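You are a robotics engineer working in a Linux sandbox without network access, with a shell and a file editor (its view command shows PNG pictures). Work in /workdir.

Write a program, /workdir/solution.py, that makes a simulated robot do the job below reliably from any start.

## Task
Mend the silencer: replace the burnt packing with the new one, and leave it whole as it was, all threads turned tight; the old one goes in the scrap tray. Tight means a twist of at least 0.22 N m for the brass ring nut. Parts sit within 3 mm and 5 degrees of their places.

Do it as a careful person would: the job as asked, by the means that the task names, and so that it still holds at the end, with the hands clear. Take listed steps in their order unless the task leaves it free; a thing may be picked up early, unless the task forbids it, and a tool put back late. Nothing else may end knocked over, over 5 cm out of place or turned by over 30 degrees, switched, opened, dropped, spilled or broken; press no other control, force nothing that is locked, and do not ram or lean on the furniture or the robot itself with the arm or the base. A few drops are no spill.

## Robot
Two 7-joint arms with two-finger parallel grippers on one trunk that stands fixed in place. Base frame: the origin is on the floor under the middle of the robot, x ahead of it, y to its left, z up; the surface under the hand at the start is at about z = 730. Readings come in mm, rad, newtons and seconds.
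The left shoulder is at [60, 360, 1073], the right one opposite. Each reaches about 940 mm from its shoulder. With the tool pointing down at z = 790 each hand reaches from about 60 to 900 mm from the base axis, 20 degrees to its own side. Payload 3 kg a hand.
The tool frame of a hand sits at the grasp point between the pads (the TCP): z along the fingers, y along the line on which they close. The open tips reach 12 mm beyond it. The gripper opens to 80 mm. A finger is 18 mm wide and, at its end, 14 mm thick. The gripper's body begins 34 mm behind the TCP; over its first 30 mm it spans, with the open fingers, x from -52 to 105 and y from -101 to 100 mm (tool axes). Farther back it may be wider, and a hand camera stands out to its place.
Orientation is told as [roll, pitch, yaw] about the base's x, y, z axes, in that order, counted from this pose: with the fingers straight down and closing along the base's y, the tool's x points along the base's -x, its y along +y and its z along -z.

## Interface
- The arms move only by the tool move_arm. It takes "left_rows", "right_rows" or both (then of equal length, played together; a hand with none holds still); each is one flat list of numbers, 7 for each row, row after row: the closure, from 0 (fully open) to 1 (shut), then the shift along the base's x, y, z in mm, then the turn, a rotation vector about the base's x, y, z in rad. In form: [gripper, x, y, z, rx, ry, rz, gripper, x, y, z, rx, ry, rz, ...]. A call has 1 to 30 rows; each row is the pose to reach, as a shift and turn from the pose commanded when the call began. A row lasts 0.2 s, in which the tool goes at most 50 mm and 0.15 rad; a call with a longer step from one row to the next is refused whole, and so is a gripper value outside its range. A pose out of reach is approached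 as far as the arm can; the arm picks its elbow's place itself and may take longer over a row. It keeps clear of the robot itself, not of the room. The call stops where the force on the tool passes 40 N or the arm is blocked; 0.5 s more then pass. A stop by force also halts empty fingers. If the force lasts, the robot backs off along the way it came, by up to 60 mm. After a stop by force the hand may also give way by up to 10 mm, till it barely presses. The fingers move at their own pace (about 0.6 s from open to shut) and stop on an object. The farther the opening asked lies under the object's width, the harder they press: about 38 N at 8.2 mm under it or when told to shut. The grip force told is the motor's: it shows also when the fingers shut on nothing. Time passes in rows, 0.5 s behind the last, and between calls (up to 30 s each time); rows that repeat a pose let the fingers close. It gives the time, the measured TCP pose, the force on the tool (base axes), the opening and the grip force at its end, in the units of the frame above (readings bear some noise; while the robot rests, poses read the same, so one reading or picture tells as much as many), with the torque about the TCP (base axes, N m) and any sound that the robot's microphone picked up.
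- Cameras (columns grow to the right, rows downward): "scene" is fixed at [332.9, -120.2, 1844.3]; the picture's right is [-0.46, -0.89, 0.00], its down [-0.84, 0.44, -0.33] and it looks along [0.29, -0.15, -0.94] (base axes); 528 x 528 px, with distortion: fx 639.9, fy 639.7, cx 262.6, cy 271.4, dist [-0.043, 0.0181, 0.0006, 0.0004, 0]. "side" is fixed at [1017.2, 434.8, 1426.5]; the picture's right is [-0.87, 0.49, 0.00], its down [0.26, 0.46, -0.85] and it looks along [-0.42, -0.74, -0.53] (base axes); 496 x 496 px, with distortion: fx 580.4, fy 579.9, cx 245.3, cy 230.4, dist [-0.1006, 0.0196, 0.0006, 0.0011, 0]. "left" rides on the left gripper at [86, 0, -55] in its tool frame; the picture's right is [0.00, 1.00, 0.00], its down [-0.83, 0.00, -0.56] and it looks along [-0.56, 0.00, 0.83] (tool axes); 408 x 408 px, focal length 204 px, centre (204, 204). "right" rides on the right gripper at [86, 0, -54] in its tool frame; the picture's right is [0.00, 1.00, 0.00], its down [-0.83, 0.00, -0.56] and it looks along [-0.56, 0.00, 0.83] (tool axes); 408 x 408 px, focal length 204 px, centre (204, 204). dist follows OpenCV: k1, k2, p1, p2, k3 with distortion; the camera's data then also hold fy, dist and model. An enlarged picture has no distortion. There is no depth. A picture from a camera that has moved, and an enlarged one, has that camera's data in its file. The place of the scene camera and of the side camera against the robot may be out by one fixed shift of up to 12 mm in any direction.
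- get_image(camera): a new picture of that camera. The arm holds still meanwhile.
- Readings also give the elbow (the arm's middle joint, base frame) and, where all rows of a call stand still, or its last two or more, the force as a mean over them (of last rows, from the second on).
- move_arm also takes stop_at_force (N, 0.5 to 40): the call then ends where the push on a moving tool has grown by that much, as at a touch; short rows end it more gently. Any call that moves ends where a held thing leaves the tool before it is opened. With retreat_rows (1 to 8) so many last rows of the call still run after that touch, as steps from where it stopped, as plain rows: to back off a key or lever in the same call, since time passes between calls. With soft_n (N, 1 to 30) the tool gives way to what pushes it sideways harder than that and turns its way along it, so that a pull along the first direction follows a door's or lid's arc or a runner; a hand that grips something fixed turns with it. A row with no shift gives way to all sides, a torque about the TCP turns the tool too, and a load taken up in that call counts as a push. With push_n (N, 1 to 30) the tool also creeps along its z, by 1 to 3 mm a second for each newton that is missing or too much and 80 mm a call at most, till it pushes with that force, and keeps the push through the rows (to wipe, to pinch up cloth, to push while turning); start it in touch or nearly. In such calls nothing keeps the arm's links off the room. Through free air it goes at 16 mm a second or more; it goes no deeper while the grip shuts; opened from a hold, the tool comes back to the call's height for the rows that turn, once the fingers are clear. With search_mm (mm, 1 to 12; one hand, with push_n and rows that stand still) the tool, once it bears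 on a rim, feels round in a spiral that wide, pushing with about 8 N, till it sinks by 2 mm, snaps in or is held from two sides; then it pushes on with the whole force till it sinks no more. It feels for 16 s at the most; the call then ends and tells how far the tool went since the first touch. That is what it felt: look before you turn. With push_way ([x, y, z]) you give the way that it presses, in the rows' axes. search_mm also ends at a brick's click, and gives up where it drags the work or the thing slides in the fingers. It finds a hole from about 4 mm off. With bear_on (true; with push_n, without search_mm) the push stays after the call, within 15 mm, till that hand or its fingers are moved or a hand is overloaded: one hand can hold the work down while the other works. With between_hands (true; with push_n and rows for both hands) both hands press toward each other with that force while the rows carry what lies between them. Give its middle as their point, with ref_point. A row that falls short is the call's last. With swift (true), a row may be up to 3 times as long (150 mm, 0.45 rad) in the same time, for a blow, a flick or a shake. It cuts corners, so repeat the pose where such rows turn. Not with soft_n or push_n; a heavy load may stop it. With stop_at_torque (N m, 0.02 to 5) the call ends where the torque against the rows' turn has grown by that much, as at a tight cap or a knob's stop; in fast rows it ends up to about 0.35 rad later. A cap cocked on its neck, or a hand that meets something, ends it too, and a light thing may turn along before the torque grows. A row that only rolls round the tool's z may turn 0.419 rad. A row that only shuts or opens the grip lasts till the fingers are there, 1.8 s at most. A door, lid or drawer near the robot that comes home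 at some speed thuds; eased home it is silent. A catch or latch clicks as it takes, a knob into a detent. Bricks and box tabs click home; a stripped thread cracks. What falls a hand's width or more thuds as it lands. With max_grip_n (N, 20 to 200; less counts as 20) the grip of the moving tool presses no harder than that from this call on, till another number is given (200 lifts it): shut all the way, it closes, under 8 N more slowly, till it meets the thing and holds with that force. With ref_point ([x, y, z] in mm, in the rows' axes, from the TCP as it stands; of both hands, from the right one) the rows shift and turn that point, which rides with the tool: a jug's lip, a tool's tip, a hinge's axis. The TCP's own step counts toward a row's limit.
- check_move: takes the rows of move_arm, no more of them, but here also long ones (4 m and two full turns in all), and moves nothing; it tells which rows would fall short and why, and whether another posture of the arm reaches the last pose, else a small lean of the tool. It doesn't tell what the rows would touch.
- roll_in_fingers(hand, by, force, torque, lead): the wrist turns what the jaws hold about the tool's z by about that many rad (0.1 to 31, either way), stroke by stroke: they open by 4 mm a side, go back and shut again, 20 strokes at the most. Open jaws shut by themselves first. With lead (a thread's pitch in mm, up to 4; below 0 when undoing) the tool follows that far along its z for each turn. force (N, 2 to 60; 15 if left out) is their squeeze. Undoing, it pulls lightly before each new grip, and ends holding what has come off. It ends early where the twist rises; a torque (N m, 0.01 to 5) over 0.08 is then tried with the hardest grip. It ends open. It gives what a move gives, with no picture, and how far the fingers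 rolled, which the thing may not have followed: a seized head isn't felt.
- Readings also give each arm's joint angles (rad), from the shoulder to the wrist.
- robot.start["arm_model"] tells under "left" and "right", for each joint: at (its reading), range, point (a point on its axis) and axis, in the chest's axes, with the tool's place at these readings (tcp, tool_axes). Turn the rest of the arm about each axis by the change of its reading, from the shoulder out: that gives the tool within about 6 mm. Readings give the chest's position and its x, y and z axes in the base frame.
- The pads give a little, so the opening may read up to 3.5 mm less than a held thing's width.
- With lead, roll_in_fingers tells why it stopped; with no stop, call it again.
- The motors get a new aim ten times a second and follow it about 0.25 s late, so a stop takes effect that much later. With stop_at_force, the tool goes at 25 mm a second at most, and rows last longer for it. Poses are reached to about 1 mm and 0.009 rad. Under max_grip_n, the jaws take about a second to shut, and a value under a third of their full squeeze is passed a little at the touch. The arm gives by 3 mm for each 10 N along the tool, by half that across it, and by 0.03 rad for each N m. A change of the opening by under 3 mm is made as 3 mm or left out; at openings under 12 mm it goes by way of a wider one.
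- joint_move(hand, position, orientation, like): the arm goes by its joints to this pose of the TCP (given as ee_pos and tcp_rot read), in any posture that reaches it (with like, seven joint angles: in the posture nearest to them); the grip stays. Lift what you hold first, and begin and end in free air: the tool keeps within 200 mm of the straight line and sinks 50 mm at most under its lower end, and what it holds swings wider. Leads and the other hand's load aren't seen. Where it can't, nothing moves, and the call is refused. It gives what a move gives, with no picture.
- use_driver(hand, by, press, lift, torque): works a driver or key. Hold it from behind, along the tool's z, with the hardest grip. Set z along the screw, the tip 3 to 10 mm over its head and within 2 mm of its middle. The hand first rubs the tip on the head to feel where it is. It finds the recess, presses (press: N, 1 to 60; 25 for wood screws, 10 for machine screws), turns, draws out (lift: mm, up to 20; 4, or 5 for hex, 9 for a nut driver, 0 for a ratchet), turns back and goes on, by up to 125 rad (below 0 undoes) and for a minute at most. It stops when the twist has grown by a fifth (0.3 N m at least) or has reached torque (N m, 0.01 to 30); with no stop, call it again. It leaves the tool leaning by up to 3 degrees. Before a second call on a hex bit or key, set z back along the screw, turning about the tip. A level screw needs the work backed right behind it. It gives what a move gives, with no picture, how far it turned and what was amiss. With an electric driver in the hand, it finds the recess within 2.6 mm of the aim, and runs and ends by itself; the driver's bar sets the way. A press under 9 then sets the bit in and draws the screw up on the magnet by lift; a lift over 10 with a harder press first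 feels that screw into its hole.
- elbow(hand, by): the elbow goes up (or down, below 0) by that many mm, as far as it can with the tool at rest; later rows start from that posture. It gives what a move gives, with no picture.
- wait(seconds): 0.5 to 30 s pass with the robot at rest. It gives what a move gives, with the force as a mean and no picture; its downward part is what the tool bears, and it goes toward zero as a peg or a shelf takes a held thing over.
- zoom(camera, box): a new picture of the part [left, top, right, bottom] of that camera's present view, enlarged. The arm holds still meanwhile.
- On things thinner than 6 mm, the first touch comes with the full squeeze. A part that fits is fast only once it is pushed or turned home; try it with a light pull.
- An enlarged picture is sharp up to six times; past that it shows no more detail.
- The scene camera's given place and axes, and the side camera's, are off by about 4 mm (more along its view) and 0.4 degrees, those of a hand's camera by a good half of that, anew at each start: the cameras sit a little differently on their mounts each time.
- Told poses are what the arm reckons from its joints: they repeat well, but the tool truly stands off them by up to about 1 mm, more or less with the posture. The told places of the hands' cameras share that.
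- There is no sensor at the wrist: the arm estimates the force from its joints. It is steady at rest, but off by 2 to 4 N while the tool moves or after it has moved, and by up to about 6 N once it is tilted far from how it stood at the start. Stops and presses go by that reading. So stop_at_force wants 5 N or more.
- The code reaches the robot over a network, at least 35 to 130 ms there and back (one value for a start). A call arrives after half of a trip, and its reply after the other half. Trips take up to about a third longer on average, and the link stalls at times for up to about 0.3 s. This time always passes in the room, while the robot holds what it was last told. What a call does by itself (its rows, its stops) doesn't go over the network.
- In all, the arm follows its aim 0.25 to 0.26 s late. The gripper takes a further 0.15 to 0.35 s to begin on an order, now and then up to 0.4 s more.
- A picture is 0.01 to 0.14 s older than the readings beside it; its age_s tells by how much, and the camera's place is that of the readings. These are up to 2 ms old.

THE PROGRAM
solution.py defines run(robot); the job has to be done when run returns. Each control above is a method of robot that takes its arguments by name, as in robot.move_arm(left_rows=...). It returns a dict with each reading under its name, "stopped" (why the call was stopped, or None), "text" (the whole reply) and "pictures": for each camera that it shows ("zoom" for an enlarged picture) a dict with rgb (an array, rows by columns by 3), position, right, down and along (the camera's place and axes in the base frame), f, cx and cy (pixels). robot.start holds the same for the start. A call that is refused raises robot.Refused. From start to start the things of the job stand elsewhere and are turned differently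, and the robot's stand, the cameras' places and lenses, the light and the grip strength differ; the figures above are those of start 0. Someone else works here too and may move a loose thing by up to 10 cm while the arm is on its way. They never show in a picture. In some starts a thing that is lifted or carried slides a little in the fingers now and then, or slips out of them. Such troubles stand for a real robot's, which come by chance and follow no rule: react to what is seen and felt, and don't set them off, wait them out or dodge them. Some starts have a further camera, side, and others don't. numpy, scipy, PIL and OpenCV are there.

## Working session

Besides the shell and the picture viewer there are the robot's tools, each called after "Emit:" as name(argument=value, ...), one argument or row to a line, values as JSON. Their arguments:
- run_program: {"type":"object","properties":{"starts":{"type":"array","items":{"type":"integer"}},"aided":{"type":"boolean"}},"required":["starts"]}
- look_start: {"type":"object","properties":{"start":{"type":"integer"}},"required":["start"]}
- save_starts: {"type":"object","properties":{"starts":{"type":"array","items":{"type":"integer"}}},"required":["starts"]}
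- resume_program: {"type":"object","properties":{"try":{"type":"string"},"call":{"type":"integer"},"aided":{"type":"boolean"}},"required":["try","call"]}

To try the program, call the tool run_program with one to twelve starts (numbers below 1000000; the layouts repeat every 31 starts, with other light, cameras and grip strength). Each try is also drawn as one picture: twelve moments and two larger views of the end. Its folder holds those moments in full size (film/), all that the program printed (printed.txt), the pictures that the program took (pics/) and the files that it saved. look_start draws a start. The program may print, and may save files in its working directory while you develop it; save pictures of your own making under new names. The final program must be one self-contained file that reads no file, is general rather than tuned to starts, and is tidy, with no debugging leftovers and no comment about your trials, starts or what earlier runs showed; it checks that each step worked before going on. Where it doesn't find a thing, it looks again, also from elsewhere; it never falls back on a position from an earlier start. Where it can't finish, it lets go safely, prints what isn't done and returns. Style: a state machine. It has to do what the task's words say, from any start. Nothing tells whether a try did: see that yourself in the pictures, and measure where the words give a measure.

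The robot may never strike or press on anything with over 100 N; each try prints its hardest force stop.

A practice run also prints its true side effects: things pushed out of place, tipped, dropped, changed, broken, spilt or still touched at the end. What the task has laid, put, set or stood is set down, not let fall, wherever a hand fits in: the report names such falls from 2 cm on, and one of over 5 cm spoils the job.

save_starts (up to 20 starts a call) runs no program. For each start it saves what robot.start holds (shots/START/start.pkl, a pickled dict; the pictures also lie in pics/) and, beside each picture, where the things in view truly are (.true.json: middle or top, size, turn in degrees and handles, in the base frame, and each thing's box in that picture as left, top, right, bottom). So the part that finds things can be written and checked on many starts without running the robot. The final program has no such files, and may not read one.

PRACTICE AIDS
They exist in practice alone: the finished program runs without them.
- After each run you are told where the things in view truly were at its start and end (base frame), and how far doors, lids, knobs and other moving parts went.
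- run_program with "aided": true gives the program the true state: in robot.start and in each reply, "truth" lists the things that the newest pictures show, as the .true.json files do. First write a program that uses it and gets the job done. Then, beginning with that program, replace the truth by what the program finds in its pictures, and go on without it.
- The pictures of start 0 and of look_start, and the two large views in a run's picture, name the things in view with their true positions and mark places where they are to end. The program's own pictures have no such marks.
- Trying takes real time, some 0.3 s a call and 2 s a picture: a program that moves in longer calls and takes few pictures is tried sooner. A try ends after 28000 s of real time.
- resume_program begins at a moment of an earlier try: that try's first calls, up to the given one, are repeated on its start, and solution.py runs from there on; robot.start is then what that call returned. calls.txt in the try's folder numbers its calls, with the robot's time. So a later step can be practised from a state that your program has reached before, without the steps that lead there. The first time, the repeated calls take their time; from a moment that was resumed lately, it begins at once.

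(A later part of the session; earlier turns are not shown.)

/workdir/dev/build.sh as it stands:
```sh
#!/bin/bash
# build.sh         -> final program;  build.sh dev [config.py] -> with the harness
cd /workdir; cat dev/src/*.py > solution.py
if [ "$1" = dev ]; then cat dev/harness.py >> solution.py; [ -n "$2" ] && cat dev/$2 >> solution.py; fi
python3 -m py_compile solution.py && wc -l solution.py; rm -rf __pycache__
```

```bash
cd /workdir; cat dev/src/40* dev/src/50*
```

```text
# ---------------------------------------------------------------------------------------------
# The arm and its cameras
# ---------------------------------------------------------------------------------------------

FINGERS_DOWN = np.diag([-1.0, 1.0, -1.0])
FULL_OPENING, FINGER_TIP = 80.0, 12.0
UPPER_ARM, FOREARM, FOREARM_KINK, WRIST_BACK, WRIST_ASIDE = 326.6, 392.8, 0.21, 207.0, 88.0
BRISK, STEADY, SLOW = 40.0, 20.0, 2.5  # mm a row


class Setback(Exception):
    """A step didn't work; the job goes on from what is known."""


def tool_at(bearing, tilt=0.0):
    """Fingers down, the camera on the robot's side, then tilted to point along the bearing."""
    return turn(bearing * UP) @ turn([0, -tilt, 0]) @ FINGERS_DOWN


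class Arm:
    def __init__(self, robot, side):
        self.robot, self.side = robot, side
        model = robot.start["arm_model"][side]
        self.shoulder = np.add(robot.start["chest position"], model["point"][1])
        self.roll_sign = np.sign(np.dot(model["axis"][6], np.array(model["tool_axes"])[:, 2]))
        self.roll_range = np.array(model["range"][6])
        self.resting_place = np.array([330.0, math.copysign(200, self.shoulder[1]), 1180.0])
        self.read(robot.start)
        self.closure = 1 - min(self.opening / FULL_OPENING, 1.0)
        self.camera = Camera(robot, side, self)

    def read(self, reply, aim=None):
        """Take the readings. aim: the commanded pose, where that isn't the measured one."""
        self.tcp = np.array(reply[f"{self.side}_ee_pos"], float)
        self.tool = Rotation.from_euler("xyz", reply[f"{self.side}_tcp_rot"]).as_matrix() @ FINGERS_DOWN
        self.opening = reply[f"{self.side}_width"]
        self.roll = reply[f"{self.side}_joint angles"][6]
        self.stopped = reply["stopped"]
        self.aim = (self.tcp, self.tool) if aim is None or self.stopped else aim

    def bearing(self, point):
        return math.atan2(point[1] - self.shoulder[1], point[0] - self.shoulder[0])

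    def posture(self, tcps, tools):
        """For tool poses, with the elbow up: the distance from shoulder to wrist, the wrist's
        bend (below 0 is backward), how far the tool points out of the arm's plane, and joint 7."""
        fingers = tools[..., 2]
        back = tcps - WRIST_BACK * fingers - self.shoulder
        wrist = back
        for _ in range(3):
            span = np.linalg.norm(wrist, axis=-1)
            out = unit(wrist * (1, 1, 0))
            normal = np.cross(UP, out)
            cos = (FOREARM ** 2 + span ** 2 - UPPER_ARM ** 2) / (2 * FOREARM * span)
            pitch = np.arcsin(wrist[..., 2] / span) - np.arccos(np.clip(cos, -1, 1)) - FOREARM_KINK
            forearm = np.cos(pitch)[..., None] * out + np.sin(pitch)[..., None] * UP
            along = np.sum(forearm * fingers, -1)
            aside = unit(forearm - along[..., None] * fingers + 0.6 * np.cross(fingers, normal))
            wrist = back - WRIST_ASIDE * aside
        bend = np.arctan2(np.sum(np.cross(forearm, fingers) * normal, -1), along)
        roll = np.arctan2(np.sum(aside * tools[..., 1], -1), -np.sum(aside * tools[..., 0], -1))
        return (np.linalg.norm(wrist, axis=-1), bend, np.abs(np.sum(fingers * normal, -1)),
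                wrap(self.roll_sign * roll, self.roll_range.mean()))

    def strain(self, tcps, tools):
        """How awkward tool poses are for the arm; infinite where they look out of reach."""
        span, bend, aside, roll = self.posture(tcps, tools)
        spare = np.minimum(roll - self.roll_range[0], self.roll_range[1] - roll)
        strain = (0.5 * np.maximum(span - 650, 0) + 0.3 * np.maximum(380 - span, 0) + 10 * aside
                  + 40 * np.maximum(-bend - aside, 0) + 3 * np.abs(roll) + 20 * np.maximum(0.7 - spare, 0))
        return np.where((span < 708) & (span > 250) & (spare > 0.2), strain, np.inf)

    def sweep(self, tcp, tool, count):
        """Poses from here to there, turning the way that joint 7 allows. Where both poses have
        the same side up, so have all between them."""
        shares = np.linspace(0, 1, count)[:, None]
        tcps = self.tcp + shares * (tcp - self.tcp)
        pivot = self.tool[2] if self.tool[2] @ tool[2] > 0.9 else UP
        tip = rotvec_of(turn_between(self.tool @ pivot, tool @ pivot))
        twist = rotvec_of((turn(tip) @ self.tool).T @ tool) @ pivot
        ways = [turn(shares * tip) @ self.tool @ turn(shares * angle * pivot)
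                for angle in (twist, twist - math.copysign(2 * math.pi, twist))]
        rolls = self.posture(tcps, ways[0])[3]
        ends = np.unwrap(np.append(self.roll, rolls))[-1]
        return tcps, ways[int(abs(ends - rolls[-1]) > 1)]

    def rows(self, poses):
        """The rows for poses (TCP, tool axes); their turns may run on past half a turn."""
        rows, last = [], np.zeros(3)
        for tcp, tool in poses:
            rotvec = rotvec_of(tool @ self.aim[1].T)
            last = min(rotvec, rotvec - 2 * math.pi * unit(rotvec), key=lambda v: np.linalg.norm(v - last))
            rows += [float(value) for value in (self.closure, *(tcp - self.aim[0]), *last)]
        return rows

    def reaches(self, tcp, tool, rise):
        """Whether the arm can go to rise mm above a pose, and down to it."""
        poses = list(zip(*self.sweep(tcp + rise * UP, tool, 12)))[1:] + [(tcp, tool)]
        try:
            return "fall short" not in self.robot.check_move(**{f"{self.side}_rows": self.rows(poses)})["text"]
        except self.robot.Refused:
            return False

    def play(self, poses, **options):
        """One row for each pose (TCP, tool axes); whether they ran without a stop."""
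        self.read(self.robot.move_arm(**{f"{self.side}_rows": self.rows(poses)}, **options), poses[-1])
        return not self.stopped

    def follow(self, stops, step, **options):
        """Go through poses at step mm a row, and come to rest; whether nothing stopped the arm."""
        corners = [self.aim] + list(stops)
        tcps = np.array([tcp for tcp, _ in corners])
        tools = Rotation.from_matrix([tool for _, tool in corners])
        turns = (tools[1:] * tools[:-1].inv()).magnitude()
        lengths = np.maximum(np.linalg.norm(np.diff(tcps, axis=0), axis=1) / step,
                             turns / min(0.13, 0.005 * step))
        times = np.append(0, np.cumsum(lengths + 1e-6))
        ticks = np.linspace(0, times[-1], math.ceil(times[-1]) + 1)[1:]
        poses = list(zip(np.column_stack([np.interp(ticks, times, column) for column in tcps.T]),
                         Slerp(times, tools)(ticks).as_matrix())) + 2 * corners[-1:]
        return all(self.play(poses[first:first + 30], **options) for first in range(0, len(poses), 30))

    def move(self, stops, step=BRISK):
        """Go through poses in free air. If the arm meets something, it goes back part of the way."""
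        way = [self.aim] + list(stops)
        if self.follow(stops, step):
            return
        trouble = self.stopped
        if "blocked" in trouble or "limit" in trouble:
            gaps = [np.linalg.norm(tcp - self.tcp) for tcp, _ in way]
            behind = way[:max(np.argmin(gaps), 1)]
            self.follow([pose for pose, gap in zip(behind, gaps) if gap < 100][::-1] or behind[-1:], STEADY)
        raise Setback(f"the arm was stopped: {trouble}")

    def rise(self, height):
        self.move([(self.aim[0] + height * UP, self.aim[1])], STEADY / 2)

    def glide(self, tcp, tool):
        """Go straight to a pose, high over the bench."""
        self.move(list(zip(*self.sweep(tcp, tool, 12))))

    def glances(self):
        """Views of what lies before the robot, taken from close to it."""
        for bearing in (-0.6, 0.0, 0.6):
            self.glide(self.resting_place + (120, 0, 0), tool_at(bearing))
            yield self.camera.look()

    def settle(self, tcp, tool):
        """Go to a pose close by, as exactly as the arm can."""
        for _ in range(3):
            self.move([(tcp, tool)], STEADY / 2)
            if flat_distance(tcp, self.tcp) < 0.9 and np.linalg.norm(rotvec_of(tool @ self.tool.T)) < 0.01:
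                return
            self.aim = self.tcp, self.tool
        if np.linalg.norm(tcp - self.tcp) > 2.5:
            raise Setback("the arm doesn't get where it should")

    def slide(self, z, force, step=SLOW):
        """Go straight up or down to this height; whether something stopped the tool on the way."""
        tcp, tool = self.aim
        if self.follow([(at_height(tcp, z), tool)], step, stop_at_force=force):
            return False
        if "row's line" in self.stopped:
            self.aim = at_height(tcp, self.tcp[2]), tool
        return True

    def lower(self, z, step=SLOW):
        """Go down to this height unless something is in the way; whether the tool got there."""
        return any(not self.slide(z, force, step) or self.tcp[2] < z + 1.5 for force in (7.0, 10.0))

    def feel_down(self):
        """Feel round for the opening that the held part has missed."""
        self.play([self.aim], push_n=8.0, search_mm=4.0, push_way=[0, 0, -1])
        self.aim = self.tcp, self.tool

    def rub(self, shift):
        """Move level while pressing down lightly."""
        tcp, tool = self.aim
        shares = np.clip(np.arange(-3, 27) / max(np.linalg.norm(shift) / 4, 1), 0, 1)
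        self.play([(tcp + share * shift, tool) for share in shares], push_n=7.0, push_way=[0, 0, -1])
        self.aim = self.tcp, self.tool

    def set_jaws(self, opening):
        self.closure = 1 - min(opening / FULL_OPENING, 1.0)
        self.play([self.aim], max_grip_n=GRIP_FORCE)

    def holds(self, part):
        return self.closure > 0.99 and abs(self.opening - 2 * part.radius) < 5

    def wound_up(self, point, way):
        """The tool's axes over a point from which half a turn and more about its z, one way (1) or the
        other (-1), keeps joint 7 near the middle of its range, so that the elbow stays put."""
        return tool_at(self.bearing(point) - self.roll_sign * self.roll_range.mean() + way * 1.8)

    def twist(self, by, force, **options):
        """Roll the ring nut in the fingers, following its thread."""
        self.read(self.robot.roll_in_fingers(hand=self.side, by=by, force=force,
                                             lead=math.copysign(PITCH, by), **options))
        self.closure = 1.0 if self.opening < 2 * NUT.radius + 2 else 1 - self.opening / FULL_OPENING
        return self.stopped or ""

    def wait(self, seconds):
        self.read(self.robot.wait(seconds=seconds), self.aim)

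    def raise_elbow(self):
        self.read(self.robot.elbow(hand=self.side, by=150))


class Camera:
    def __init__(self, robot, name, arm=None):
        self.robot, self.name, self.arm = robot, name, arm
        self.mount = np.zeros(6)
        self.bench_tone = None
        self.first = self.view_of(robot.start["pictures"][name])

    def view_of(self, picture):
        hand = self.arm and (self.arm.tcp, self.arm.tool, self.arm.opening)
        return View(picture, hand, self.mount, USUAL_BENCH_TONE if self.bench_tone is None else self.bench_tone)

    def look(self):
        view = self.view_of(self.robot.get_image(camera=self.name)["pictures"][self.name])
        if self.bench_tone is None:
            self.bench_tone = view.find_bench_tone()
            if self.bench_tone is not None:
                view.bench_tone = self.bench_tone
        return view

    def look_at(self, shape, pose, slack):
        """An enlarged view of a shape, with slack mm of room around it."""
        ring = (shape.radius + slack) * heading(np.arange(12) * math.pi / 6)
        reach = (shape.length / 2 + slack) * UP
        points = np.vstack([ring + reach, ring - reach]) @ turn_between(UP, pose.axis).T + pose.centre
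        if self.arm:
            tcp, tool, _ = self.first.hand
            points = (points - self.arm.tcp) @ self.arm.tool @ tool.T + tcp
        size = self.first.size
        pixels = np.clip(self.first.project(points), 0, size)
        half = np.clip(np.ptp(pixels, axis=0).max(), size.min() / 4, size.min()) / 2
        middle = np.clip((pixels.min(0) + pixels.max(0)) / 2, half, size - half)
        box = [int(round(v)) for v in (*(middle - half), *(middle + half))]
        return self.view_of(self.robot.zoom(camera=self.name, box=box)["pictures"]["zoom"])


# ---------------------------------------------------------------------------------------------
# Choosing grips and ways
# ---------------------------------------------------------------------------------------------

GRIP_FORCE = 40.0
MOST_DROP = 14.0  # how far a part may have left to go when it is let go


def slab(corners, ys, spacing=4.0):
    """Points of the tool frame: a line through corners (x, z), repeated at each y."""
    corners = np.array(corners, float)
    line = np.vstack([np.linspace(a, b, math.ceil(np.linalg.norm(b - a) / spacing) + 1)
                      for a, b in zip(corners, corners[1:])])
    return np.array([(x, y, z) for x, z in line for y in ys])


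HAND = np.vstack([
    slab([(-32, -100), (-32, -62), (-22, -34), (22, -34), (32, -62), (32, -100)], np.linspace(-104, 104, 15)),
    slab([(-52, -85), (-52, -40), (-24, -40)], (-20, 0, 20)),
    slab([(30, -92), (66, -72), (88, -45), (106, -62), (106, -88)], (-16, 0, 16)),
    slab([(-65, -270), (-65, -100), (65, -100), (65, -270)], np.linspace(-90, 90, 7), 25)])


def opening_for(part, snug=False):
    return min(FULL_OPENING, 2 * part.radius + (9 if snug else 22))


def hand_points(opening, shut_to=None):
    """Points on the hand, with the fingers anywhere between two openings."""
    inner = (opening if shut_to is None else shut_to + 3) / 2
    ys = np.linspace(inner, opening / 2 + 15, 3)
    return np.vstack([HAND, slab([(-9.5, -34), (-9.5, 12), (9.5, 12), (9.5, -34)], np.append(ys, -ys), 6),
                      slab([(-12, -34), (-12, -12), (12, -12), (12, -34)],
                           (opening / 2 + 30, -opening / 2 - 30), 8)])


def part_points(part, pose):
    disc = np.vstack([r * heading(np.arange(16) * math.pi / 8) for r in (part.radius, part.radius / 2, 0)])
    points = np.vstack([disc + h * UP for h in np.linspace(-0.5, 0.5, 5) * part.length])
    return points @ turn_between(UP, pose.axis).T + pose.centre


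def lift_needed(heights, tcps, tools, points):
    """How far each tool pose has to rise for its points to be above the heights."""
    lifts = np.zeros(len(tcps))
    for i in range(0, len(tcps), 400):
        placed = points @ tools[i:i + 400].transpose(0, 2, 1) + tcps[i:i + 400, None]
        lifts[i:i + 400] = np.max(lookup(heights, placed) - placed[..., 2], 1)
    return lifts


def route(arm, heights, tcp, tool, points, clearance):
    """A way to a pose, or to a point over it, that keeps the points above the heights and climbs
    no higher than it must."""
    tcps, tools = arm.sweep(tcp, tool, 41)
    z = tcps[:, 2] + lift_needed(heights, tcps, tools, points) + clearance
    z[[0, -1]] = np.maximum(z[[0, -1]], tcps[[0, -1], 2])
    stride = flat_distance(tcps[0], tcps[1]) + 100 * np.linalg.norm(rotvec_of(tools[1] @ tools[0].T))
    index = np.arange(len(z))
    z = np.max(z - 3 * stride * np.maximum(np.abs(index[:, None] - index) - 1, 0), 1)
    z = np.minimum(np.maximum.accumulate(z), np.maximum.accumulate(z[::-1])[::-1])
    return [(at_height(p, height), axes) for p, height, axes in zip(tcps, z, tools)]


@dataclass
class Grips:
    """Poses of the tool in a part's own frame, and how much less than ideal each is."""
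    tcps: np.ndarray
    tools: np.ndarray
    costs: np.ndarray


def grips_on(part):
    """Grips across a part's wall, from either end, at many slants and depths."""
    slants = (0, 0.2, 0.35, 0.5, 0.7, 0.95, 1.2, math.pi / 2)
    depths = (*range(-7, 11), 12, 14, 16, 18, 22, 30, 45)
    grips = []
    for end, slant in itertools.product((1, -1), sorted({*slants, *np.negative(slants)})):
        tool = tool_at(0, slant + math.pi * (end < 0))
        hand = HAND @ tool.T
        hand = hand[np.hypot(hand[:, 0], hand[:, 1]) < part.radius + 2.5]
        pad = min(FINGER_TIP / max(math.cos(slant), 0.01), 9 / max(abs(math.sin(slant)), 0.01))
        low, high = sorted(end * np.array(part.wall))
        for depth in depths:
            height = part.length / 2 - depth
            touching = min(high, height + pad) - max(low, height - pad)
            if touching >= 4 and np.all(end * hand[:, 2] > depth + 2):
                room_to_slide = high - (height - pad)
                cost = 2 * max(20 - room_to_slide, 0) + 0.1 * abs(depth - 12) + 12 * abs(slant)
                grips.append((end * height * UP, tool, cost))
    return Grips(*map(np.array, zip(*grips)))


def grip_as_held(held):
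    """The one grip that goes with a part's pose in the tool frame."""
    tool = turn_between(held.axis, UP)
    return Grips(np.array([-tool @ held.centre]), tool[None], np.zeros(1))


Posture = collections.namedtuple("Posture", "tcp tool pose floor")  # floor: the TCP's least height


class Postures:
    """For each grip, the ways in which the hand can stand on a part that has one of some poses.

    places: (pose, cost) pairs. With drop, the hand may stop that far above a pose. With snug, the
    fingers open less and may come closer to other things.
    """

    def __init__(self, arm, bench, part, grips, places, drop=0.0, snug=False):
        self.arm, self.grips, self.poses, self.rises = arm, grips, [], []
        points = hand_points(opening_for(part, snug), 2 * part.radius)
        columns, maps = [], {}
        for pose, cost in places:
            on_tube = bench.on_tube(pose)
            if on_tube not in maps:
                maps[on_tube] = [bench.heights(margin, part, 2.0 if on_tube else None)
                                 for margin in ((2, 6) if snug else (5, 15))]
            first = arm.bearing(pose.centre) if pose.lean < 0.3 else math.atan2(*pose.axis[1::-1])
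            spins = turn_between(UP, pose.axis) @ turn(np.outer(first + np.arange(24) * math.pi / 12, UP))
            tools = spins @ grips.tools[:, None]
            tcps = pose.centre + np.einsum("sij,gj->gsi", spins, grips.tcps)
            rise = 50.0
            if on_tube:
                rise = max(rise, bench.level + TUBE_TOP + 20 + part.length / 2 - pose.centre[2])
            costs = cost + np.maximum(arm.strain(tcps, tools), arm.strain(tcps + rise * UP, tools))
            costs[(tools[..., 2, 2] > 0.1) | (np.abs(tools[..., 2, 1]) > 0.33)] = np.inf
            costs += 40 * np.abs(tools[..., 2, 1])
            open_ = np.isfinite(costs)
            tight, roomy = (lift_needed(heights, tcps[open_], tools[open_], points) + 0.9
                            for heights in maps[on_tube])
            floors = tcps[..., 2].copy()
            floors[open_] += tight
            tight = np.maximum(tight, 0)
            costs[open_] += np.where(tight > drop, np.inf,
                                     tight * (1 if on_tube else 20) + 25 * (roomy > tight + 0.5))
            tcps[open_] += tight[:, None] * UP
            columns.append((tcps, tools, floors, costs))
            self.poses += [pose] * len(spins)
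            self.rises += [rise] * len(spins)
        self.tcps, self.tools, self.floors, self.costs = (np.concatenate(c, 1) for c in zip(*columns))

    def best(self, grip):
        """The best Posture for a grip, or None if the robot says that it can't reach that one;
        it is then struck off."""
        column = self.costs[grip].argmin()
        tcp, tool = self.tcps[grip, column], self.tools[grip, column]
        if self.arm.reaches(tcp, tool, self.rises[column]):
            return Posture(tcp, tool, self.poses[column], self.floors[grip, column])
        self.costs[np.all(self.grips.tools == self.grips.tools[grip], (1, 2)), column] = np.inf
        return None


def choose(grips, *postures):
    """The best postures, one of each set, that share a grip; None if there are none."""
    for _ in range(25):
        costs = grips.costs + sum(p.costs.min(1) for p in postures)
        if np.isinf(costs.min()):
            break
        chosen = [p.best(costs.argmin()) for p in postures]
        if all(chosen):
            return chosen
    return None


def drag_for(arm, bench, part):
    """(TCP, tool axes, shift) for drawing a part into the open under the shut finger tips; None
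    if that can't be done."""
    pose = bench.poses[part]
    top = pose.centre + UP / max(math.cos(pose.lean) / (part.length / 2), math.sin(pose.lean) / part.radius)
    slants = np.repeat([-0.75, -0.5, -0.25, 0, 0.25, 0.5, 0.75], 24)
    tools = np.array([tool_at(spin * math.pi / 12, slant) for spin, slant in enumerate(slants)])
    tips = np.column_stack([9 * np.sign(slants), 0 * slants, np.full(len(slants), FINGER_TIP)])
    tcps = top - np.einsum("nij,nj->ni", tools, tips)
    tight, roomy = bench.heights(0, part), bench.heights(8, part)
    for shift in bench.ways_out(part):
        costs = 30 * np.abs(slants)
        for share in np.linspace(0, 1, 5):
            way = tcps + share * shift
            costs = costs + arm.strain(way, tools) / 5 + 10 * (lift_needed(roomy, way, tools, HAND) > 0)
            costs[lift_needed(tight, way, tools, hand_points(0)) > 3] = np.inf
        for best in np.argsort(costs)[:3]:
            if np.isfinite(costs[best]) and arm.reaches(tcps[best], tools[best], 50):
                return tcps[best], tools[best], shift
    return None
```

```bash
cd /workdir; cat dev/src/55*; cat dev/harness.py; cat dev/c_drop.py
```

```text
# ---------------------------------------------------------------------------------------------
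# Finding and measuring the parts
# ---------------------------------------------------------------------------------------------

CLEARANCE = 20.0
OVERVIEW = 350.0  # the hand's height over the bench for a wide look
# The share of an outline that has to lie on edges: for a part that is expected, for one that is
# sought, and for one view of it to be enough.
GOOD_SUPPORT, SURE_SUPPORT, PLAIN_SUPPORT = 0.5, 0.68, 0.8


class Scout:
    """Takes the working hand about the bench and looks, with its camera and the room's."""

    def __init__(self, arm, bench, room_cameras):
        self.arm, self.bench, self.room_cameras = arm, bench, room_cameras

    def travel(self, tcp, tool):
        """Move the empty hand, high enough to pass over a part wherever one may stand, and feel
        the way down at the end."""
        arm = self.arm
        heights = np.maximum(self.bench.heights(CLEARANCE), self.bench.level + SLEEVE.length)
        arm.move(route(arm, heights, tcp, tool, hand_points(arm.opening), CLEARANCE))
        if arm.aim[0][2] > tcp[2] + 1 and not arm.lower(tcp[2], 2 * SLOW):
            raise Setback("the hand met something on its way down")

    def hover(self, place, height, back=0.0, spin=0.0):
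        """Hold the hand over a place, or that far back from it, as nearly as can be done. What
        lies beyond the bench may be a wall."""
        way = unit((place - self.arm.resting_place) * (1, 1, 0))
        asides = np.arange(0, 400, 10)
        tcps = at_height(place, self.bench.level + height) - np.outer(back + asides, way)
        tools = np.tile(tool_at(math.atan2(way[1], way[0]) + spin), (len(tcps), 1, 1))
        lifts = lift_needed(self.bench.heights(CLEARANCE), tcps, tools, hand_points(FULL_OPENING))
        lifts = np.maximum(lifts + CLEARANCE, 0)
        tcps[:, 2] += lifts
        cramp = np.maximum(150 - lookup(self.bench.from_beyond, tcps), 0)
        best = np.argmin(self.arm.strain(tcps, tools) + 0.6 * (asides + lifts) + 3 * cramp)
        self.travel(tcps[best], tools[best])

    def tour(self, near):
        """Wide views of the bench from one place after another, beginning near a point."""
        self.hover(near, OVERVIEW, 100)
        yield self.arm.camera.look()
        self.travel(self.arm.resting_place, FINGERS_DOWN)
        for camera in self.room_cameras:
            yield camera.look()
        places = self.bench.places(150, self.bench.foot, 500)
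        for place in sorted(places[lookup(self.bench.inland, places) > 60],
                            key=lambda p: flat_distance(p, near)):
            self.hover(place, OVERVIEW - 80, 40)
            yield self.arm.camera.look()

    def measure(self, part, pose, shift=3.0, tilt=0.03, axes=np.eye(3), resting=True):
        """Fit a part that should be about at a pose to an enlarged view; None if it isn't there."""
        view = self.arm.camera.look_at(part, pose, 4 + 2.5 * np.max(shift))
        posts = self.bench.posts(part)
        sights = [(view, part, 0.0, posts)]
        found = fit(sights, pose, spread(shift, tilt, axes))
        if resting and not part.ends_alike:
            turned = fit(sights, Pose(pose.centre, -pose.axis), spread(shift, tilt, axes))
            found = turned if turned.support > found.support + 0.08 else found
        if resting and found.pose.lean < 0.08:
            found = fit(sights, Pose(found.pose.centre, np.sign(found.pose.axis[2]) * UP), spread(1.0))
        elif not resting and found.pose.axis @ pose.axis > math.cos(0.05):
            unturned = fit(sights, Pose(found.pose.centre, pose.axis), spread(1.0))
            found = unturned if unturned.support > found.support - 0.05 else found
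        tint = view.tint_share(part, found.pose.centre[None], found.pose.axis[None], posts)[0]
        return found if found.support > (GOOD_SUPPORT if tint > 0.3 or not resting else 0.7) else None

    def examine(self, part, guess):
        """Go close to where a part seems to be; its pose, or None if it isn't there."""
        height = guess.centre[2] - self.bench.level + half_height(part, guess.axis) + 70
        self.hover(guess.centre, height)
        view = self.arm.camera.look()
        best = Fit(None, SURE_SUPPORT, 0, None)
        for pose in (pose for leaning in (False, True)
                     for pose in self.bench.likely_poses(view, part, guess.centre, leaning)[:3]):
            found = self.measure(part, pose, 4.0, 0.04 if pose.lean < 0.1 else 0.12)
            if found and found.count > 90 and found.support > best.support:
                best = found
            if best.support > PLAIN_SUPPORT:
                break
        if best.pose is None or best.support > PLAIN_SUPPORT and best.pose.lean == 0:
            return best.pose
        for spin in (1.2, -1.2):  # a chance likeness doesn't hold up from other sides
            self.hover(best.pose.centre, height, spin=spin)
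            if self.measure(part, best.pose, 1.5) is None:
                return None
        return best.pose

    def find(self, part, last_seen):
        """The pose of a part that may be anywhere on the bench; None if it isn't found."""
        foot = self.bench.foot
        if last_seen is not None and flat_distance(last_seen, foot) < 60:
            pose = self.examine(part, Pose(foot + TUBE_TOP * UP))
            if pose is not None:
                return pose
        examined = []
        for view in self.tour(foot if last_seen is None else last_seen):
            sights = [(view, part, 0.0, self.bench.posts(part))]
            guesses = [(fit(sights, guess, spread(3.0, 0.05)).support, guess)
                       for guess in self.bench.likely_poses(view, part)]
            for support, guess in sorted(guesses, key=lambda pair: -pair[0])[:4]:
                if support > 0.35 and all(flat_distance(guess.centre, p) > 15 for p in examined):
                    examined.append(guess.centre)
                    pose = self.examine(part, guess)
                    if pose is not None:
                        return pose
        return None


# ======================= dev harness =======================
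import pickle, time as _time, traceback, json as _json
INJECT = {}
#CONFIG
_N={'brass ring nut':NUT,'blue end cap':CAP,'silencer sleeve':SLEEVE,'new packing':NEW,'burnt packing':OLD}
_LOG=open('log.txt','w'); _T={}; _S=dict(n=0,t=0,job=None,tray=None,pic=None,rel=None,state='',k=0,side='right'); _SHOTS=[]
def L(*a): print(_S['n'],'%.0fs'%_S['t'],*a,file=_LOG,flush=True)
def E(*a): L('!!',*a); print(_S['n'],*a)
def r1(v,k=1): return [round(float(x),k) for x in v]
class _Robot:
    def __init__(s,r): s.r=r; s.start=r.start; s.Refused=r.Refused; s.truth(r.start)
    def truth(s,rep):
        job=_S['job']
        for t in rep.get('truth') or []:
            if t['name']=='scrap tray':
                c=np.array(t.get('centre') or t['top'])[:2]
                if _S['tray'] is not None and np.linalg.norm(c-_S['tray'])>20: E('TRAY MOVED',_S['tray'],c,_S['state'])
                _S['tray']=c
            if 'centre' not in t or t['name'] not in _N: continue
            key=_N.get(t['name'],t['name']); c=np.array(t['centre'],float); old=_T.get(key)
            inhand=job and job.part is key and (job.held is not None or _S['state'] in('unscrew','tighten','release','recover'))
            if old is not None and not inhand and np.linalg.norm(old['centre']-c)>4 and t['name']!='scrap tray': E('MOVED',t['name'],old['centre'],c,'tilt',t['tilt'],_S['state'],'tcp',job.arm and r1(job.arm.tcp,0))
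            _T[key]=dict(t,centre=c,n=_S['n'])
            if job and job.part is key and job.held is not None and job.arm.side+'_ee_pos' in rep:
                a=job.arm; R=Rotation.from_euler('xyz',rep[a.side+'_tcp_rot']).as_matrix()@FINGERS_DOWN
                rel=R.T@(c-rep[a.side+'_ee_pos'])
                if _S['rel'] is not None and np.linalg.norm(rel-_S['rel'])>2.5: (L if _S['state']=='release' else E)('SLID',t['name'],r1(_S['rel'],0),r1(rel,0),'at',c,'tilt',t['tilt'],_S['state'])
                _S['rel']=rel
        if job and job.held is None: _S['rel']=None
    def __getattr__(s,name):
        def call(**k):
            job=_S['job']
            if INJECT.get('call'): INJECT['call'](s,name,k)
            _S['n']+=1
            rep=(INJECT.get('around') or (lambda r,name,k:getattr(r,name)(**k)))(s.r,name,k); _S['t']=rep.get('t',_S['t'])
            h=k.get('hand') or ('left' if 'left_rows' in k else 'right' if 'right_rows' in k else _S['side']); 
            opts={a:b for a,b in k.items() if not a.endswith('rows')}
            if h+'_ee_pos' in rep:
                _S['side']=h
                ex=[l[:160] for l in rep['text'].split('\n') if any(w in l for w in('out of reach','heard','rolled','strokes','went','search','felt','sank'))]
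                L('  ',name,len(k.get(h+'_rows',[]))//7,opts,rep[h+'_ee_pos'],rep[h+'_tcp_rot'],'F',rep[h+'_wrist_force'],'w',rep[h+'_width'],'q7',rep[h+'_joint angles'][6],'el',r1(rep[h+'_elbow'],0),(rep['stopped'] or '').replace('the force on the tool changed by as much as was asked','TOUCH')[:200],ex or '')
                if any('out of reach' in e or 'heard' in e for e in ex): E(_S['state'],[e[:90] for e in ex])
                if 'passed its limit' in (rep['stopped'] or '') or 'blocked' in (rep['stopped'] or ''): E(_S['state'],rep['stopped'][:110])
            elif name=='check_move':
                if 'fall short' in rep['text']: L('  ',name,rep['text'][:140].replace('\n',' '))
            else: L('  ',name,opts)
            s.truth(rep); return rep
        return call
_fit=fit; _view_of=Camera.view_of
def _vo(s,picture):
    v=_view_of(s,picture); v.picture=picture; v.call=_S['n']; return v
Camera.view_of=_vo
def fit(sights,pose,doubt,mount=None):
    f=_fit(sights,pose,doubt,mount); view,shape,h,posts=sights[0]
    t=_T.get(shape); err=t and r1(f.pose.centre+h*f.pose.axis-t['centre'])
    L('     fit',shape.name,'sup %.2f n %d'%(f.support,f.count),r1(f.pose.centre),'lean %.1f'%math.degrees(math.acos(np.clip(f.pose.axis[2],-1,1))),'ERR',err,t and t['tilt'],
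      'tint %.2f'%view.tint_share(shape,(f.pose.centre+h*f.pose.axis)[None],f.pose.axis[None],posts)[0],*(['mount',r1(f.mount,3)] if doubt[:,6:].any() else []))
    _SHOTS.append(dict(call=view.call,state=_S['state'],part=shape.name,guess=(pose.centre,pose.axis),doubt=doubt,found=(f.pose.centre,f.pose.axis),support=f.support,posts=posts,h=h,truth=t))
    return f
_VIEWS={}
_vo2=Camera.view_of
def _vo3(s,picture):
    v=_vo2(s,picture); _VIEWS[(_S['n'],s.name)]=v; v.mount=s.mount; return v
Camera.view_of=_vo3
def _wrap(name):
    f=getattr(Job,name)
    def g(self):
        _S['state']=name
        if name=='make_room': E('make_room',self.part.name)
        L('==',name,self.part and self.part.name,self.goal)
        if INJECT.get('state'): INJECT['state'](self,name)
        try: return f(self)
        except Setback as e: L('!! setback',e); raise
    g.__name__=name; setattr(Job,name,g)
for _n in 'survey calibrate map_bench decide search reach make_room grasp lift carry align set_down release unscrew tighten inspect finish recover give_up'.split(): _wrap(_n)
def run(robot):
    job=Job(_Robot(robot)); _S['job']=job
    try: job.run()
    except Exception: print(traceback.format_exc()[-1500:])
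    print('t',_S['t'],'calls',_S['n'],'cpu',round(_time.process_time()),'setbacks',job.setbacks)
    b=job.bench
    pickle.dump(dict(fits=_SHOTS,views={k:dict(pic=v.picture,hand=v.hand,mount=v.mount,tone=v.bench_tone) for k,v in _VIEWS.items()},
        bench=dict(foot=b.foot,tray=b.tray and (b.tray.centre,b.tray.along),green=b.green,known=b.known)),open('shots.pkl','wb'))

# practice drops: the fingers open for a moment while a part is carried
_R={}
def _around(r,name,k):
    job=_S['job']; key=[a for a in k if a.endswith('_rows')]
    if 'rng' not in _R:
        _R['rng']=np.random.default_rng(int(abs(r.start['left_ee_pos'][0]*10+r.start['right_ee_pos'][1]*1000))); _R['n']=0
    rng=_R['rng']
    if name=='move_arm' and job and job.held is not None and _R['n']<MOST_INJECT and len(k[key[0]])>=7*8 and rng.random()<P_DROP.get(_S['state'],0)*P_PART.get(job.part,1):
        rows=np.array(k[key[0]]).reshape(-1,7); n=rng.integers(0,len(rows)-3); rows=rows[:n+4]
        rows[n:,0]=1-(2*job.part.radius+7)/80; _R['n']+=1
        r.move_arm(**{**k,key[0]:[float(x) for x in rows.ravel()]})
        rep=r.move_arm(**{key[0]:[1.0,0,0,0,0,0,0]}); rep['stopped']='INJECTED DROP'
        E('INJECT',job.part.name,_S['state'],'from',r1(rep[key[0][:-5]+'_ee_pos'],0))
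        return rep
    return getattr(r,name)(**k)
INJECT['around']=_around
MOST_INJECT=4; P_DROP=dict(carry=0.4,lift=0.05,set_down=0.05); P_PART={}
```

```bash
cd /workdir; cat dev/src/60*
```

```text
# ---------------------------------------------------------------------------------------------
# The job
# ---------------------------------------------------------------------------------------------

TIGHT = 0.38  # N m; 0.22 is the least that will do
NUT_GRIP = 194.0  # the TCP's height at which the finger tips just clear the cap
MOST_SETBACKS = 30
MOST_TRIES = 12  # at moving any one part


class Job:
    """A state machine: each state is a method that does one step and returns the next state.

    survey -> calibrate -> map_bench -> decide, and from there until all is done
      search                                            a part's place isn't known
      reach -> grasp -> lift -> carry -> align -> set_down -> release     a part has to move
      unscrew -> lift -> ...                            the nut has to come off
      tighten, inspect -> finish
    A Setback in any state leads to recover, and too many of them to give_up.
    """

    def __init__(self, robot):
        self.robot = robot
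        self.arms = [Arm(robot, "left"), Arm(robot, "right")]
        self.room_cameras = [Camera(robot, name) for name in ("scene", "side")
                             if name in robot.start["pictures"]]
        self.bench = Bench()
        self.arm = self.scout = None
        self.views = []
        self.part = self.goal = None  # what is being moved, and to the tube, tray or bench
        self.posture = None  # in which the hand takes the part, or sets it down
        self.held = None  # the part's pose in the tool frame
        self.cramped = None  # a part for which room is being made
        self.last_seen = {}
        self.tries = collections.Counter()
        self.setbacks = 0
        self.tight = False

    def run(self):
        state = self.survey
        while state is not None:
            try:
                state = state()
            except (Setback, self.robot.Refused) as trouble:
                print(f"{state.__name__}: {trouble}")
                self.setbacks += 1
                if state == self.give_up:
                    break
                state = self.recover if self.setbacks < MOST_SETBACKS else self.give_up

    # Getting to know the bench

    def survey(self):
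        """Find the silencer, and choose the arm on its side."""
        for arm in sorted(self.arms, key=lambda a: a.tcp[1] / a.shoulder[1]):  # the inner hand first
            arm.glide(arm.resting_place, FINGERS_DOWN)
        self.views = [camera.look() for camera in self.room_cameras]
        for view in itertools.chain(list(self.views), *(arm.glances() for arm in self.arms)):
            for foot in self.bench.likely_feet(view):
                self.arm, other = self.arms if foot[1] > 0 else self.arms[::-1]
                other.glide(other.resting_place, FINGERS_DOWN)
                if self.confirm_silencer(foot):
                    return self.calibrate
        print("The silencer wasn't found.")
        return self.give_up

    def silencer_in(self, views, foot):
        """The sights for fitting the whole silencer."""
        self.bench.set_foot(foot)
        return [(view, part, SEAT[part], self.bench.posts(part))
                for view in views for part in (NUT, CAP)]

    def confirm_silencer(self, guess):
        bearing = self.arm.bearing(guess)
        reach = min(flat_distance(guess, self.arm.shoulder) - 120, 620)
        self.arm.glide(at_height(self.arm.shoulder, guess[2] + OVERVIEW) + reach * heading(bearing),
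                       tool_at(bearing))
        view = self.arm.camera.look()
        near = self.arm.camera.look_at(CAP, Pose(guess + SEAT[NUT] * UP), 35)
        nuts = self.bench.places(2, guess, 45) + SEAT[NUT] * UP
        for nut in likely_poses(near, NUT, nuts, np.tile(UP, (len(nuts), 1))):
            foot = nut.centre - SEAT[NUT] * UP
            found = fit(self.silencer_in([near], foot), Pose(foot), spread(4.0))
            if found.support > SURE_SUPPORT:
                self.bench.set_foot(found.pose.centre)
                self.views.append(view)
                return True
        self.bench.level = BENCH_LEVEL
        return False

    def calibrate(self):
        """Measure the tube's place and the hand camera's mount: its height by a touch, the rest
        from views all round it."""
        arm, foot = self.arm, self.bench.foot
        bearing = arm.bearing(foot)
        views = []
        for spin, height, back in ((1.9, 75, 0), (-1.9, 45, 0), (-0.7, 110, 50), (0, 40, 0)):
            tcp = foot + (TUBE_TOP + height) * UP - back * heading(bearing)
            arm.glide(tcp, tool_at(bearing + spin))
            views.append(arm.camera.look_at(CAP, Pose(foot + (SEAT[CAP] + 8) * UP), 14))
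        mount_doubt = (2, 2, 2, 0.005, 0.005, 0.005)
        found = fit(self.silencer_in(views, foot), Pose(foot), spread(3.0, mount=mount_doubt))

        top = found.pose.centre + (TUBE_TOP + FINGER_TIP) * UP
        arm.set_jaws(0)
        arm.settle(top + 14 * UP, tool_at(bearing))
        touched = arm.slide(top[2] - 15, 6.0, SLOW / 2)
        foot = at_height(top, arm.tcp[2] - TUBE_TOP - FINGER_TIP)
        arm.rise(40)
        arm.set_jaws(FULL_OPENING)

        found = fit(self.silencer_in(views, foot), Pose(foot), spread((2, 2, 0), mount=mount_doubt), found.mount)
        if not touched or found.support < GOOD_SUPPORT:
            raise Setback("the silencer isn't quite where it seemed to be")
        self.bench.set_foot(found.pose.centre)
        arm.camera.mount = found.mount
        self.views[-1].set_mount(found.mount)
        return self.map_bench

    def map_bench(self):
        """Correct the room's cameras by the silencer's place, chart the bench, find the tray."""
        bench = self.bench
        for camera, view in zip(self.room_cameras, self.views):
            for foot in bench.likely_feet(view):
                if flat_distance(foot, bench.foot) < 30:
                    camera.mount = camera.mount + np.append(bench.foot - foot, np.zeros(3))
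                    view.set_mount(camera.mount)
                    break
        bench.chart(self.views)
        scout = Scout(self.arm, bench, self.room_cameras)
        if not any(bench.find_tray(view) for view in itertools.chain(self.views, scout.tour(bench.foot))):
            print("The scrap tray wasn't found.")
            return self.give_up
        bench.chart([])
        self.scout = scout
        return self.decide

    # Choosing what to do

    def decide(self):
        bench, stack = self.bench, self.bench.stack
        lost = [part for part in (OLD, *MENDED) if part not in bench.poses]
        strays = [part for part in MENDED if bench.over_tray(part)]
        if lost:
            self.part = lost[0]
            return self.search
        if self.cramped is not None:
            part, self.cramped = self.cramped, None
            return self.fetch(part, BENCH)
        if stack != MENDED[:len(stack)]:
            return self.fetch(stack[-1], TRAY if stack[-1] is OLD else BENCH)
        if stack and not bench.seated(stack[-1]):
            return self.fetch(stack[-1], TUBE)
        if strays:
            return self.fetch(strays[0], BENCH)
        if not bench.in_tray(OLD):
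            return self.fetch(OLD, TRAY)
        if stack != MENDED:
            return self.fetch(MENDED[len(stack)], TUBE)
        return self.inspect if self.tight else self.tighten

    def fetch(self, part, goal):
        """The state in which moving a part to a goal begins."""
        self.part, self.goal = part, goal
        self.tries[part] += 1
        if self.tries[part] > MOST_TRIES:
            return self.give_up
        if part is NUT and part in self.bench.stack and self.bench.poses[part].axis[2] > 0.99:
            return self.unscrew
        return self.reach

    def search(self):
        pose = self.scout.find(self.part, self.last_seen.get(self.part))
        if pose is None:
            print(f"The {self.part.name} wasn't found.")
            return self.give_up
        self.bench.note(self.part, pose)
        self.bench.chart([self.arm.camera.look()])
        return self.decide

    def plan(self, grips, *source):
        """Postures for taking the part, if it isn't held yet, and for setting it down at its goal
        or else on the bench; None if there are none."""
        for goal in dict.fromkeys((self.goal, BENCH, LYING)):
            places = self.bench.goal_poses(self.part, goal, self.arm.shoulder)
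            postures = places and choose(
                grips, *source, Postures(self.arm, self.bench, self.part, grips, places, MOST_DROP))
            if postures:
                self.goal = goal
                return postures
        return None

    # Moving a part

    def reach(self):
        """Bring the open hand over the part, and look whether it is still as it was."""
        arm, bench, part = self.arm, self.bench, self.part
        pose = bench.poses[part]
        grips = grips_on(part)
        for snug in (False, True):
            postures = self.plan(grips, Postures(arm, bench, part, grips, [(pose, 0)], snug=snug))
            if postures:
                break
        else:
            return self.make_room
        posture = postures[0]
        top = pose.centre[2] + half_height(part, pose.axis)
        arm.set_jaws(opening_for(part, snug))
        self.scout.travel(at_height(posture.tcp, max(posture.tcp[2], top) + 45), posture.tool)
        self.last_seen[part] = pose.centre
        if not (part in bench.stack and bench.seated(part)):
            found = self.scout.measure(part, pose)
            bench.note(part, found and found.pose)
            if found is None or pose.differs(found.pose, 4.0, 0.06):
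                return self.decide
        shift = bench.poses[part].centre - pose.centre
        self.posture = posture._replace(tcp=posture.tcp + shift)
        return self.grasp

    def make_room(self):
        """Draw a part that the fingers can't get round into the open, or else move its neighbour."""
        arm, bench, part = self.arm, self.bench, self.part
        drag = None if part in bench.stack else drag_for(arm, bench, part)
        if drag is None:
            gaps = {other: flat_distance(pose.centre, bench.poses[part].centre)
                    for other, pose in bench.poses.items() if other is not part and other not in bench.stack}
            if not gaps or min(gaps.values()) > 150:
                print(f"The hand can't get at the {part.name}.")
                return self.give_up
            self.cramped = part
            return self.fetch(min(gaps, key=gaps.get), BENCH)
        tcp, tool, shift = drag
        arm.set_jaws(0)
        self.scout.travel(tcp + 20 * UP, tool)
        self.last_seen[part] = bench.poses[part].centre + shift
        bench.note(part, None)
        if arm.slide(tcp[2] - 8, 6.0, SLOW / 2):
            arm.rub(shift)
        arm.rise(50)
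        arm.set_jaws(FULL_OPENING)
        return self.decide

    def grasp(self):
        arm, part = self.arm, self.part
        tcp, tool, _, floor = self.posture
        arm.settle(at_height(tcp, arm.tcp[2]), tool)
        if not arm.lower(max(tcp[2], floor)):
            raise Setback(f"the hand met something on its way down to the {part.name}")
        arm.set_jaws(0)
        if not arm.holds(part):
            raise Setback(f"the fingers didn't close on the {part.name}")
        self.take(self.bench.poses[part])
        self.held = Pose(self.held.centre * (1, 0, 1), unit(self.held.axis * (1, 0, 1)))
        return self.lift

    def take(self, pose):
        """Note that the part, which is at this pose, is now in the hand."""
        self.held = pose.moved(self.arm.tool.T, -self.arm.tool.T @ self.arm.tcp)
        self.bench.note(self.part, None)

    def held_pose(self):
        return self.held.moved(self.arm.tool, self.arm.tcp)

    def check_hold(self):
        if not self.arm.holds(self.part):
            raise Setback(f"the {self.part.name} slipped out of the fingers")

    def look_at_held(self):
        """Measure how the part sits in the fingers."""
        arm = self.arm
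        self.check_hold()
        for doubt in (1.0, 2.5):
            found = self.scout.measure(self.part, self.held_pose(), (3 * doubt, 0.7, 3 * doubt),
                                       (0.01, 0.05 * doubt, 0.01), arm.tool, resting=False)
            if found is not None:
                return self.take(found.pose)
        arm.wait(0.5)
        raise Setback(f"the {self.part.name} doesn't show in the fingers")

    def laden_points(self):
        return np.vstack([hand_points(self.arm.opening), part_points(self.part, self.held)])

    def carrying_heights(self):
        return np.maximum(self.bench.heights(12), self.bench.level + TRAY_RIM)

    def above(self, tcp, tool):
        """The TCP over this one at which hand and part are clear of all below."""
        lift = lift_needed(self.carrying_heights(), tcp[None], tool[None], self.laden_points())[0]
        return tcp + max(lift + CLEARANCE, 0) * UP

    def lift(self):
        """Draw the part straight up, off the tube or the bench."""
        arm = self.arm
        stuck = arm.slide(self.above(*arm.aim)[2], 25.0, 2 * SLOW)
        self.check_hold()
        if stuck:
            raise Setback(f"the {self.part.name} is stuck")
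        self.look_at_held()
        return self.carry

    def carry(self):
        arm = self.arm
        postures = self.plan(grip_as_held(self.held))
        if postures is None:
            raise Setback(f"there is no way to set the {self.part.name} down as it is held")
        self.posture = postures[0]
        tcp, tool = self.posture.tcp, self.posture.tool
        arm.move(route(arm, self.carrying_heights(), self.above(tcp, tool), tool,
                       self.laden_points(), CLEARANCE), STEADY)
        return self.align

    def align(self):
        """Bring the part itself, however it has slid in the fingers, right over its place."""
        arm, bench, planned, target = self.arm, self.bench, self.held, self.posture.pose
        self.look_at_held()
        if self.held.differs(planned, 2.0, 0.04):
            return self.lift
        if self.goal == TRAY:
            centre, bottom = self.held_pose().centre, -self.part.length / 2
            post = *centre[:2], self.part.radius + 2, centre[2] + bottom, centre[2] - bottom
            bench.find_tray(arm.camera.look(), [post] + bench.posts(None))
            if bench.tray.depth_of(target.centre) < self.part.radius + 12:
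                return self.carry
        pose = self.held_pose()
        tool = turn_between(pose.axis, target.axis) @ arm.tool
        arm.settle(at_height(target.centre, pose.centre[2]) - tool @ self.held.centre, tool)
        return self.set_down

    def set_down(self):
        """Lower the part until it rests, or until the hand nears the tube's end."""
        arm, floor = self.arm, self.posture.floor
        home = arm.tcp[2] + self.posture.pose.centre[2] - self.held_pose().centre[2]
        for force in (7.0, 10.0, 14.0):
            arm.slide(max(home - 3, floor), force)
            self.check_hold()
            if arm.tcp[2] < max(home, floor) + 3.5:
                return self.release
            if self.goal == TUBE and force > 7:
                arm.feel_down()
        raise Setback(f"the {self.part.name} doesn't go down to its place")

    def release(self):
        """Let go, draw the hand up, and look how the part has come to rest."""
        arm, part, target = self.arm, self.part, self.posture.pose
        arm.set_jaws(opening_for(part))
        self.held = None
        self.last_seen[part] = target.centre
        self.tight = False
        arm.rise(50)
        found = self.scout.measure(part, target)
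        if found and part is NUT and self.goal == TUBE and found.pose.lean < 0.07:
            # Upside down, the nut doesn't stop at the start of the thread.
            above = found.pose.centre[2] - self.bench.seat(NUT).centre[2]
            found.pose.axis = UP if above > THREAD_LENGTH / 2 else -UP
        self.bench.note(part, found and found.pose)
        return self.decide

    # The nut

    def turn_nut(self, way, height, squeeze, **options):
        """Set the open fingers about the nut and give it two turns, on (1) or off (-1)."""
        arm = self.arm
        tcp = self.bench.foot + height * UP
        tool = arm.wound_up(tcp, way)
        if flat_distance(arm.tcp, tcp) > 3 or arm.tcp[2] > tcp[2] + 12:
            self.scout.travel(tcp + 35 * UP, tool)
            arm.set_jaws(opening_for(NUT))
            if not arm.lower(tcp[2] + 3):
                raise Setback("the hand met something on its way down to the nut")
        else:
            arm.glide(tcp + 4 * UP, tool)
        arm.settle(tcp, tool)
        return arm.twist(way * 4 * math.pi, squeeze, **options)

    def unscrew(self):
        arm = self.arm
        self.tight = False
        for higher, squeeze in ((0, 30), (2.5, 30), (5, 30), (0, 45), (2.5, 60), (5, 60)):
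            self.turn_nut(-1, NUT_GRIP + higher, squeeze)
            if arm.holds(NUT):
                self.take(Pose(arm.tcp - (NUT_GRIP - SEAT[NUT]) * UP))
                return self.lift
        raise Setback("the nut doesn't come off")

    def tighten(self):
        """Run the nut down until the twist has twice in a row risen to TIGHT."""
        stops = 0
        for _ in range(6):
            stopped = self.turn_nut(1, NUT_GRIP + 3.5, 30, torque=TIGHT)
            stops = stops + 1 if "rose to the torque" in stopped else 0
            if stops == 2:
                break
        self.arm.set_jaws(FULL_OPENING)
        self.arm.rise(45)
        seat = self.bench.seat(NUT)
        found = self.scout.measure(NUT, seat)
        self.bench.note(NUT, found and found.pose)
        self.tight = stops == 2 and found is not None and not seat.differs(found.pose, 2.5, 0.08)
        return self.decide if self.tight or found is None else self.fetch(NUT, BENCH)

    # The end

    def inspect(self):
        """Look once more that the burnt packing is in the tray."""
        bench = self.bench
        pose = bench.poses[OLD]
        self.scout.hover(pose.centre, OVERVIEW - 100)
        found = self.scout.measure(OLD, pose)
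        bench.note(OLD, found and found.pose)
        bench.find_tray(self.arm.camera.look(), bench.posts(None))
        return self.finish if bench.in_tray(OLD) else self.decide

    def finish(self):
        self.scout.travel(self.arm.resting_place, FINGERS_DOWN)
        print("The silencer is mended, its nut is tight, and the burnt packing is in the tray.")

    def recover(self):
        """After a setback: go on with the part if it is still held, else draw back and think anew."""
        arm = self.arm
        if self.scout is None:
            if arm is not None:
                arm.move([(at_height(arm.tcp, max(arm.tcp[2], BENCH_LEVEL + OVERVIEW)), arm.tool)], STEADY)
                arm.set_jaws(FULL_OPENING)
            return self.survey
        if "blocked" in (arm.stopped or ""):
            arm.raise_elbow()
        arm.wait(1.5)
        if self.held is not None:
            if arm.holds(self.part):
                self.tries[self.part] += 1
                if self.tries[self.part] % 4 == 0:
                    self.goal = BENCH
                return self.lift if self.tries[self.part] <= MOST_TRIES else self.give_up
            self.last_seen[self.part] = self.held_pose().centre
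            self.held = None
        if arm.closure > 0.99 and arm.opening > 10:
            arm.set_jaws(min(arm.opening + 10, FULL_OPENING))
        arm.rise(50)
        arm.set_jaws(FULL_OPENING)
        return self.decide

    def give_up(self):
        """Say what isn't done, set down what is held, and draw the hand back."""
        arm, bench = self.arm, self.bench
        mended = self.scout is not None and bench.stack == MENDED
        for done, step in ((NEW in bench.stack, "the new packing isn't in the silencer"),
                           (mended, "the silencer isn't put together with the new packing"),
                           (self.tight, "the ring nut hasn't been turned tight"),
                           (self.scout and bench.in_tray(OLD), "the burnt packing isn't in the tray")):
            if not done:
                print(f"Not done: {step}.")
        if self.scout is None:
            return None
        if self.held is not None and arm.holds(self.part):
            arm.slide(bench.level, 10.0, 2 * SLOW)
        arm.set_jaws(FULL_OPENING)
        arm.rise(50)
        self.scout.travel(arm.resting_place, FINGERS_DOWN)
        return None


def run(robot):
    Job(robot).run()
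```

```bash
cd /workdir; dev/build.sh; ls runs | tail -5; ls runs/022* | head -30
```

```text
1793 solution.py
021_start20
022_start21
022_start22
022_start26
022_start29
runs/022_start21:
calls.txt
film
film.png
log.txt
pics
printed.txt
shots.pkl
solution.py

runs/022_start22:
calls.txt
film
film.png
log.txt
pics
printed.txt
shots.pkl
solution.py

runs/022_start26:
calls.txt
film
film.png
log.txt
pics
printed.txt
shots.pkl
solution.py
```

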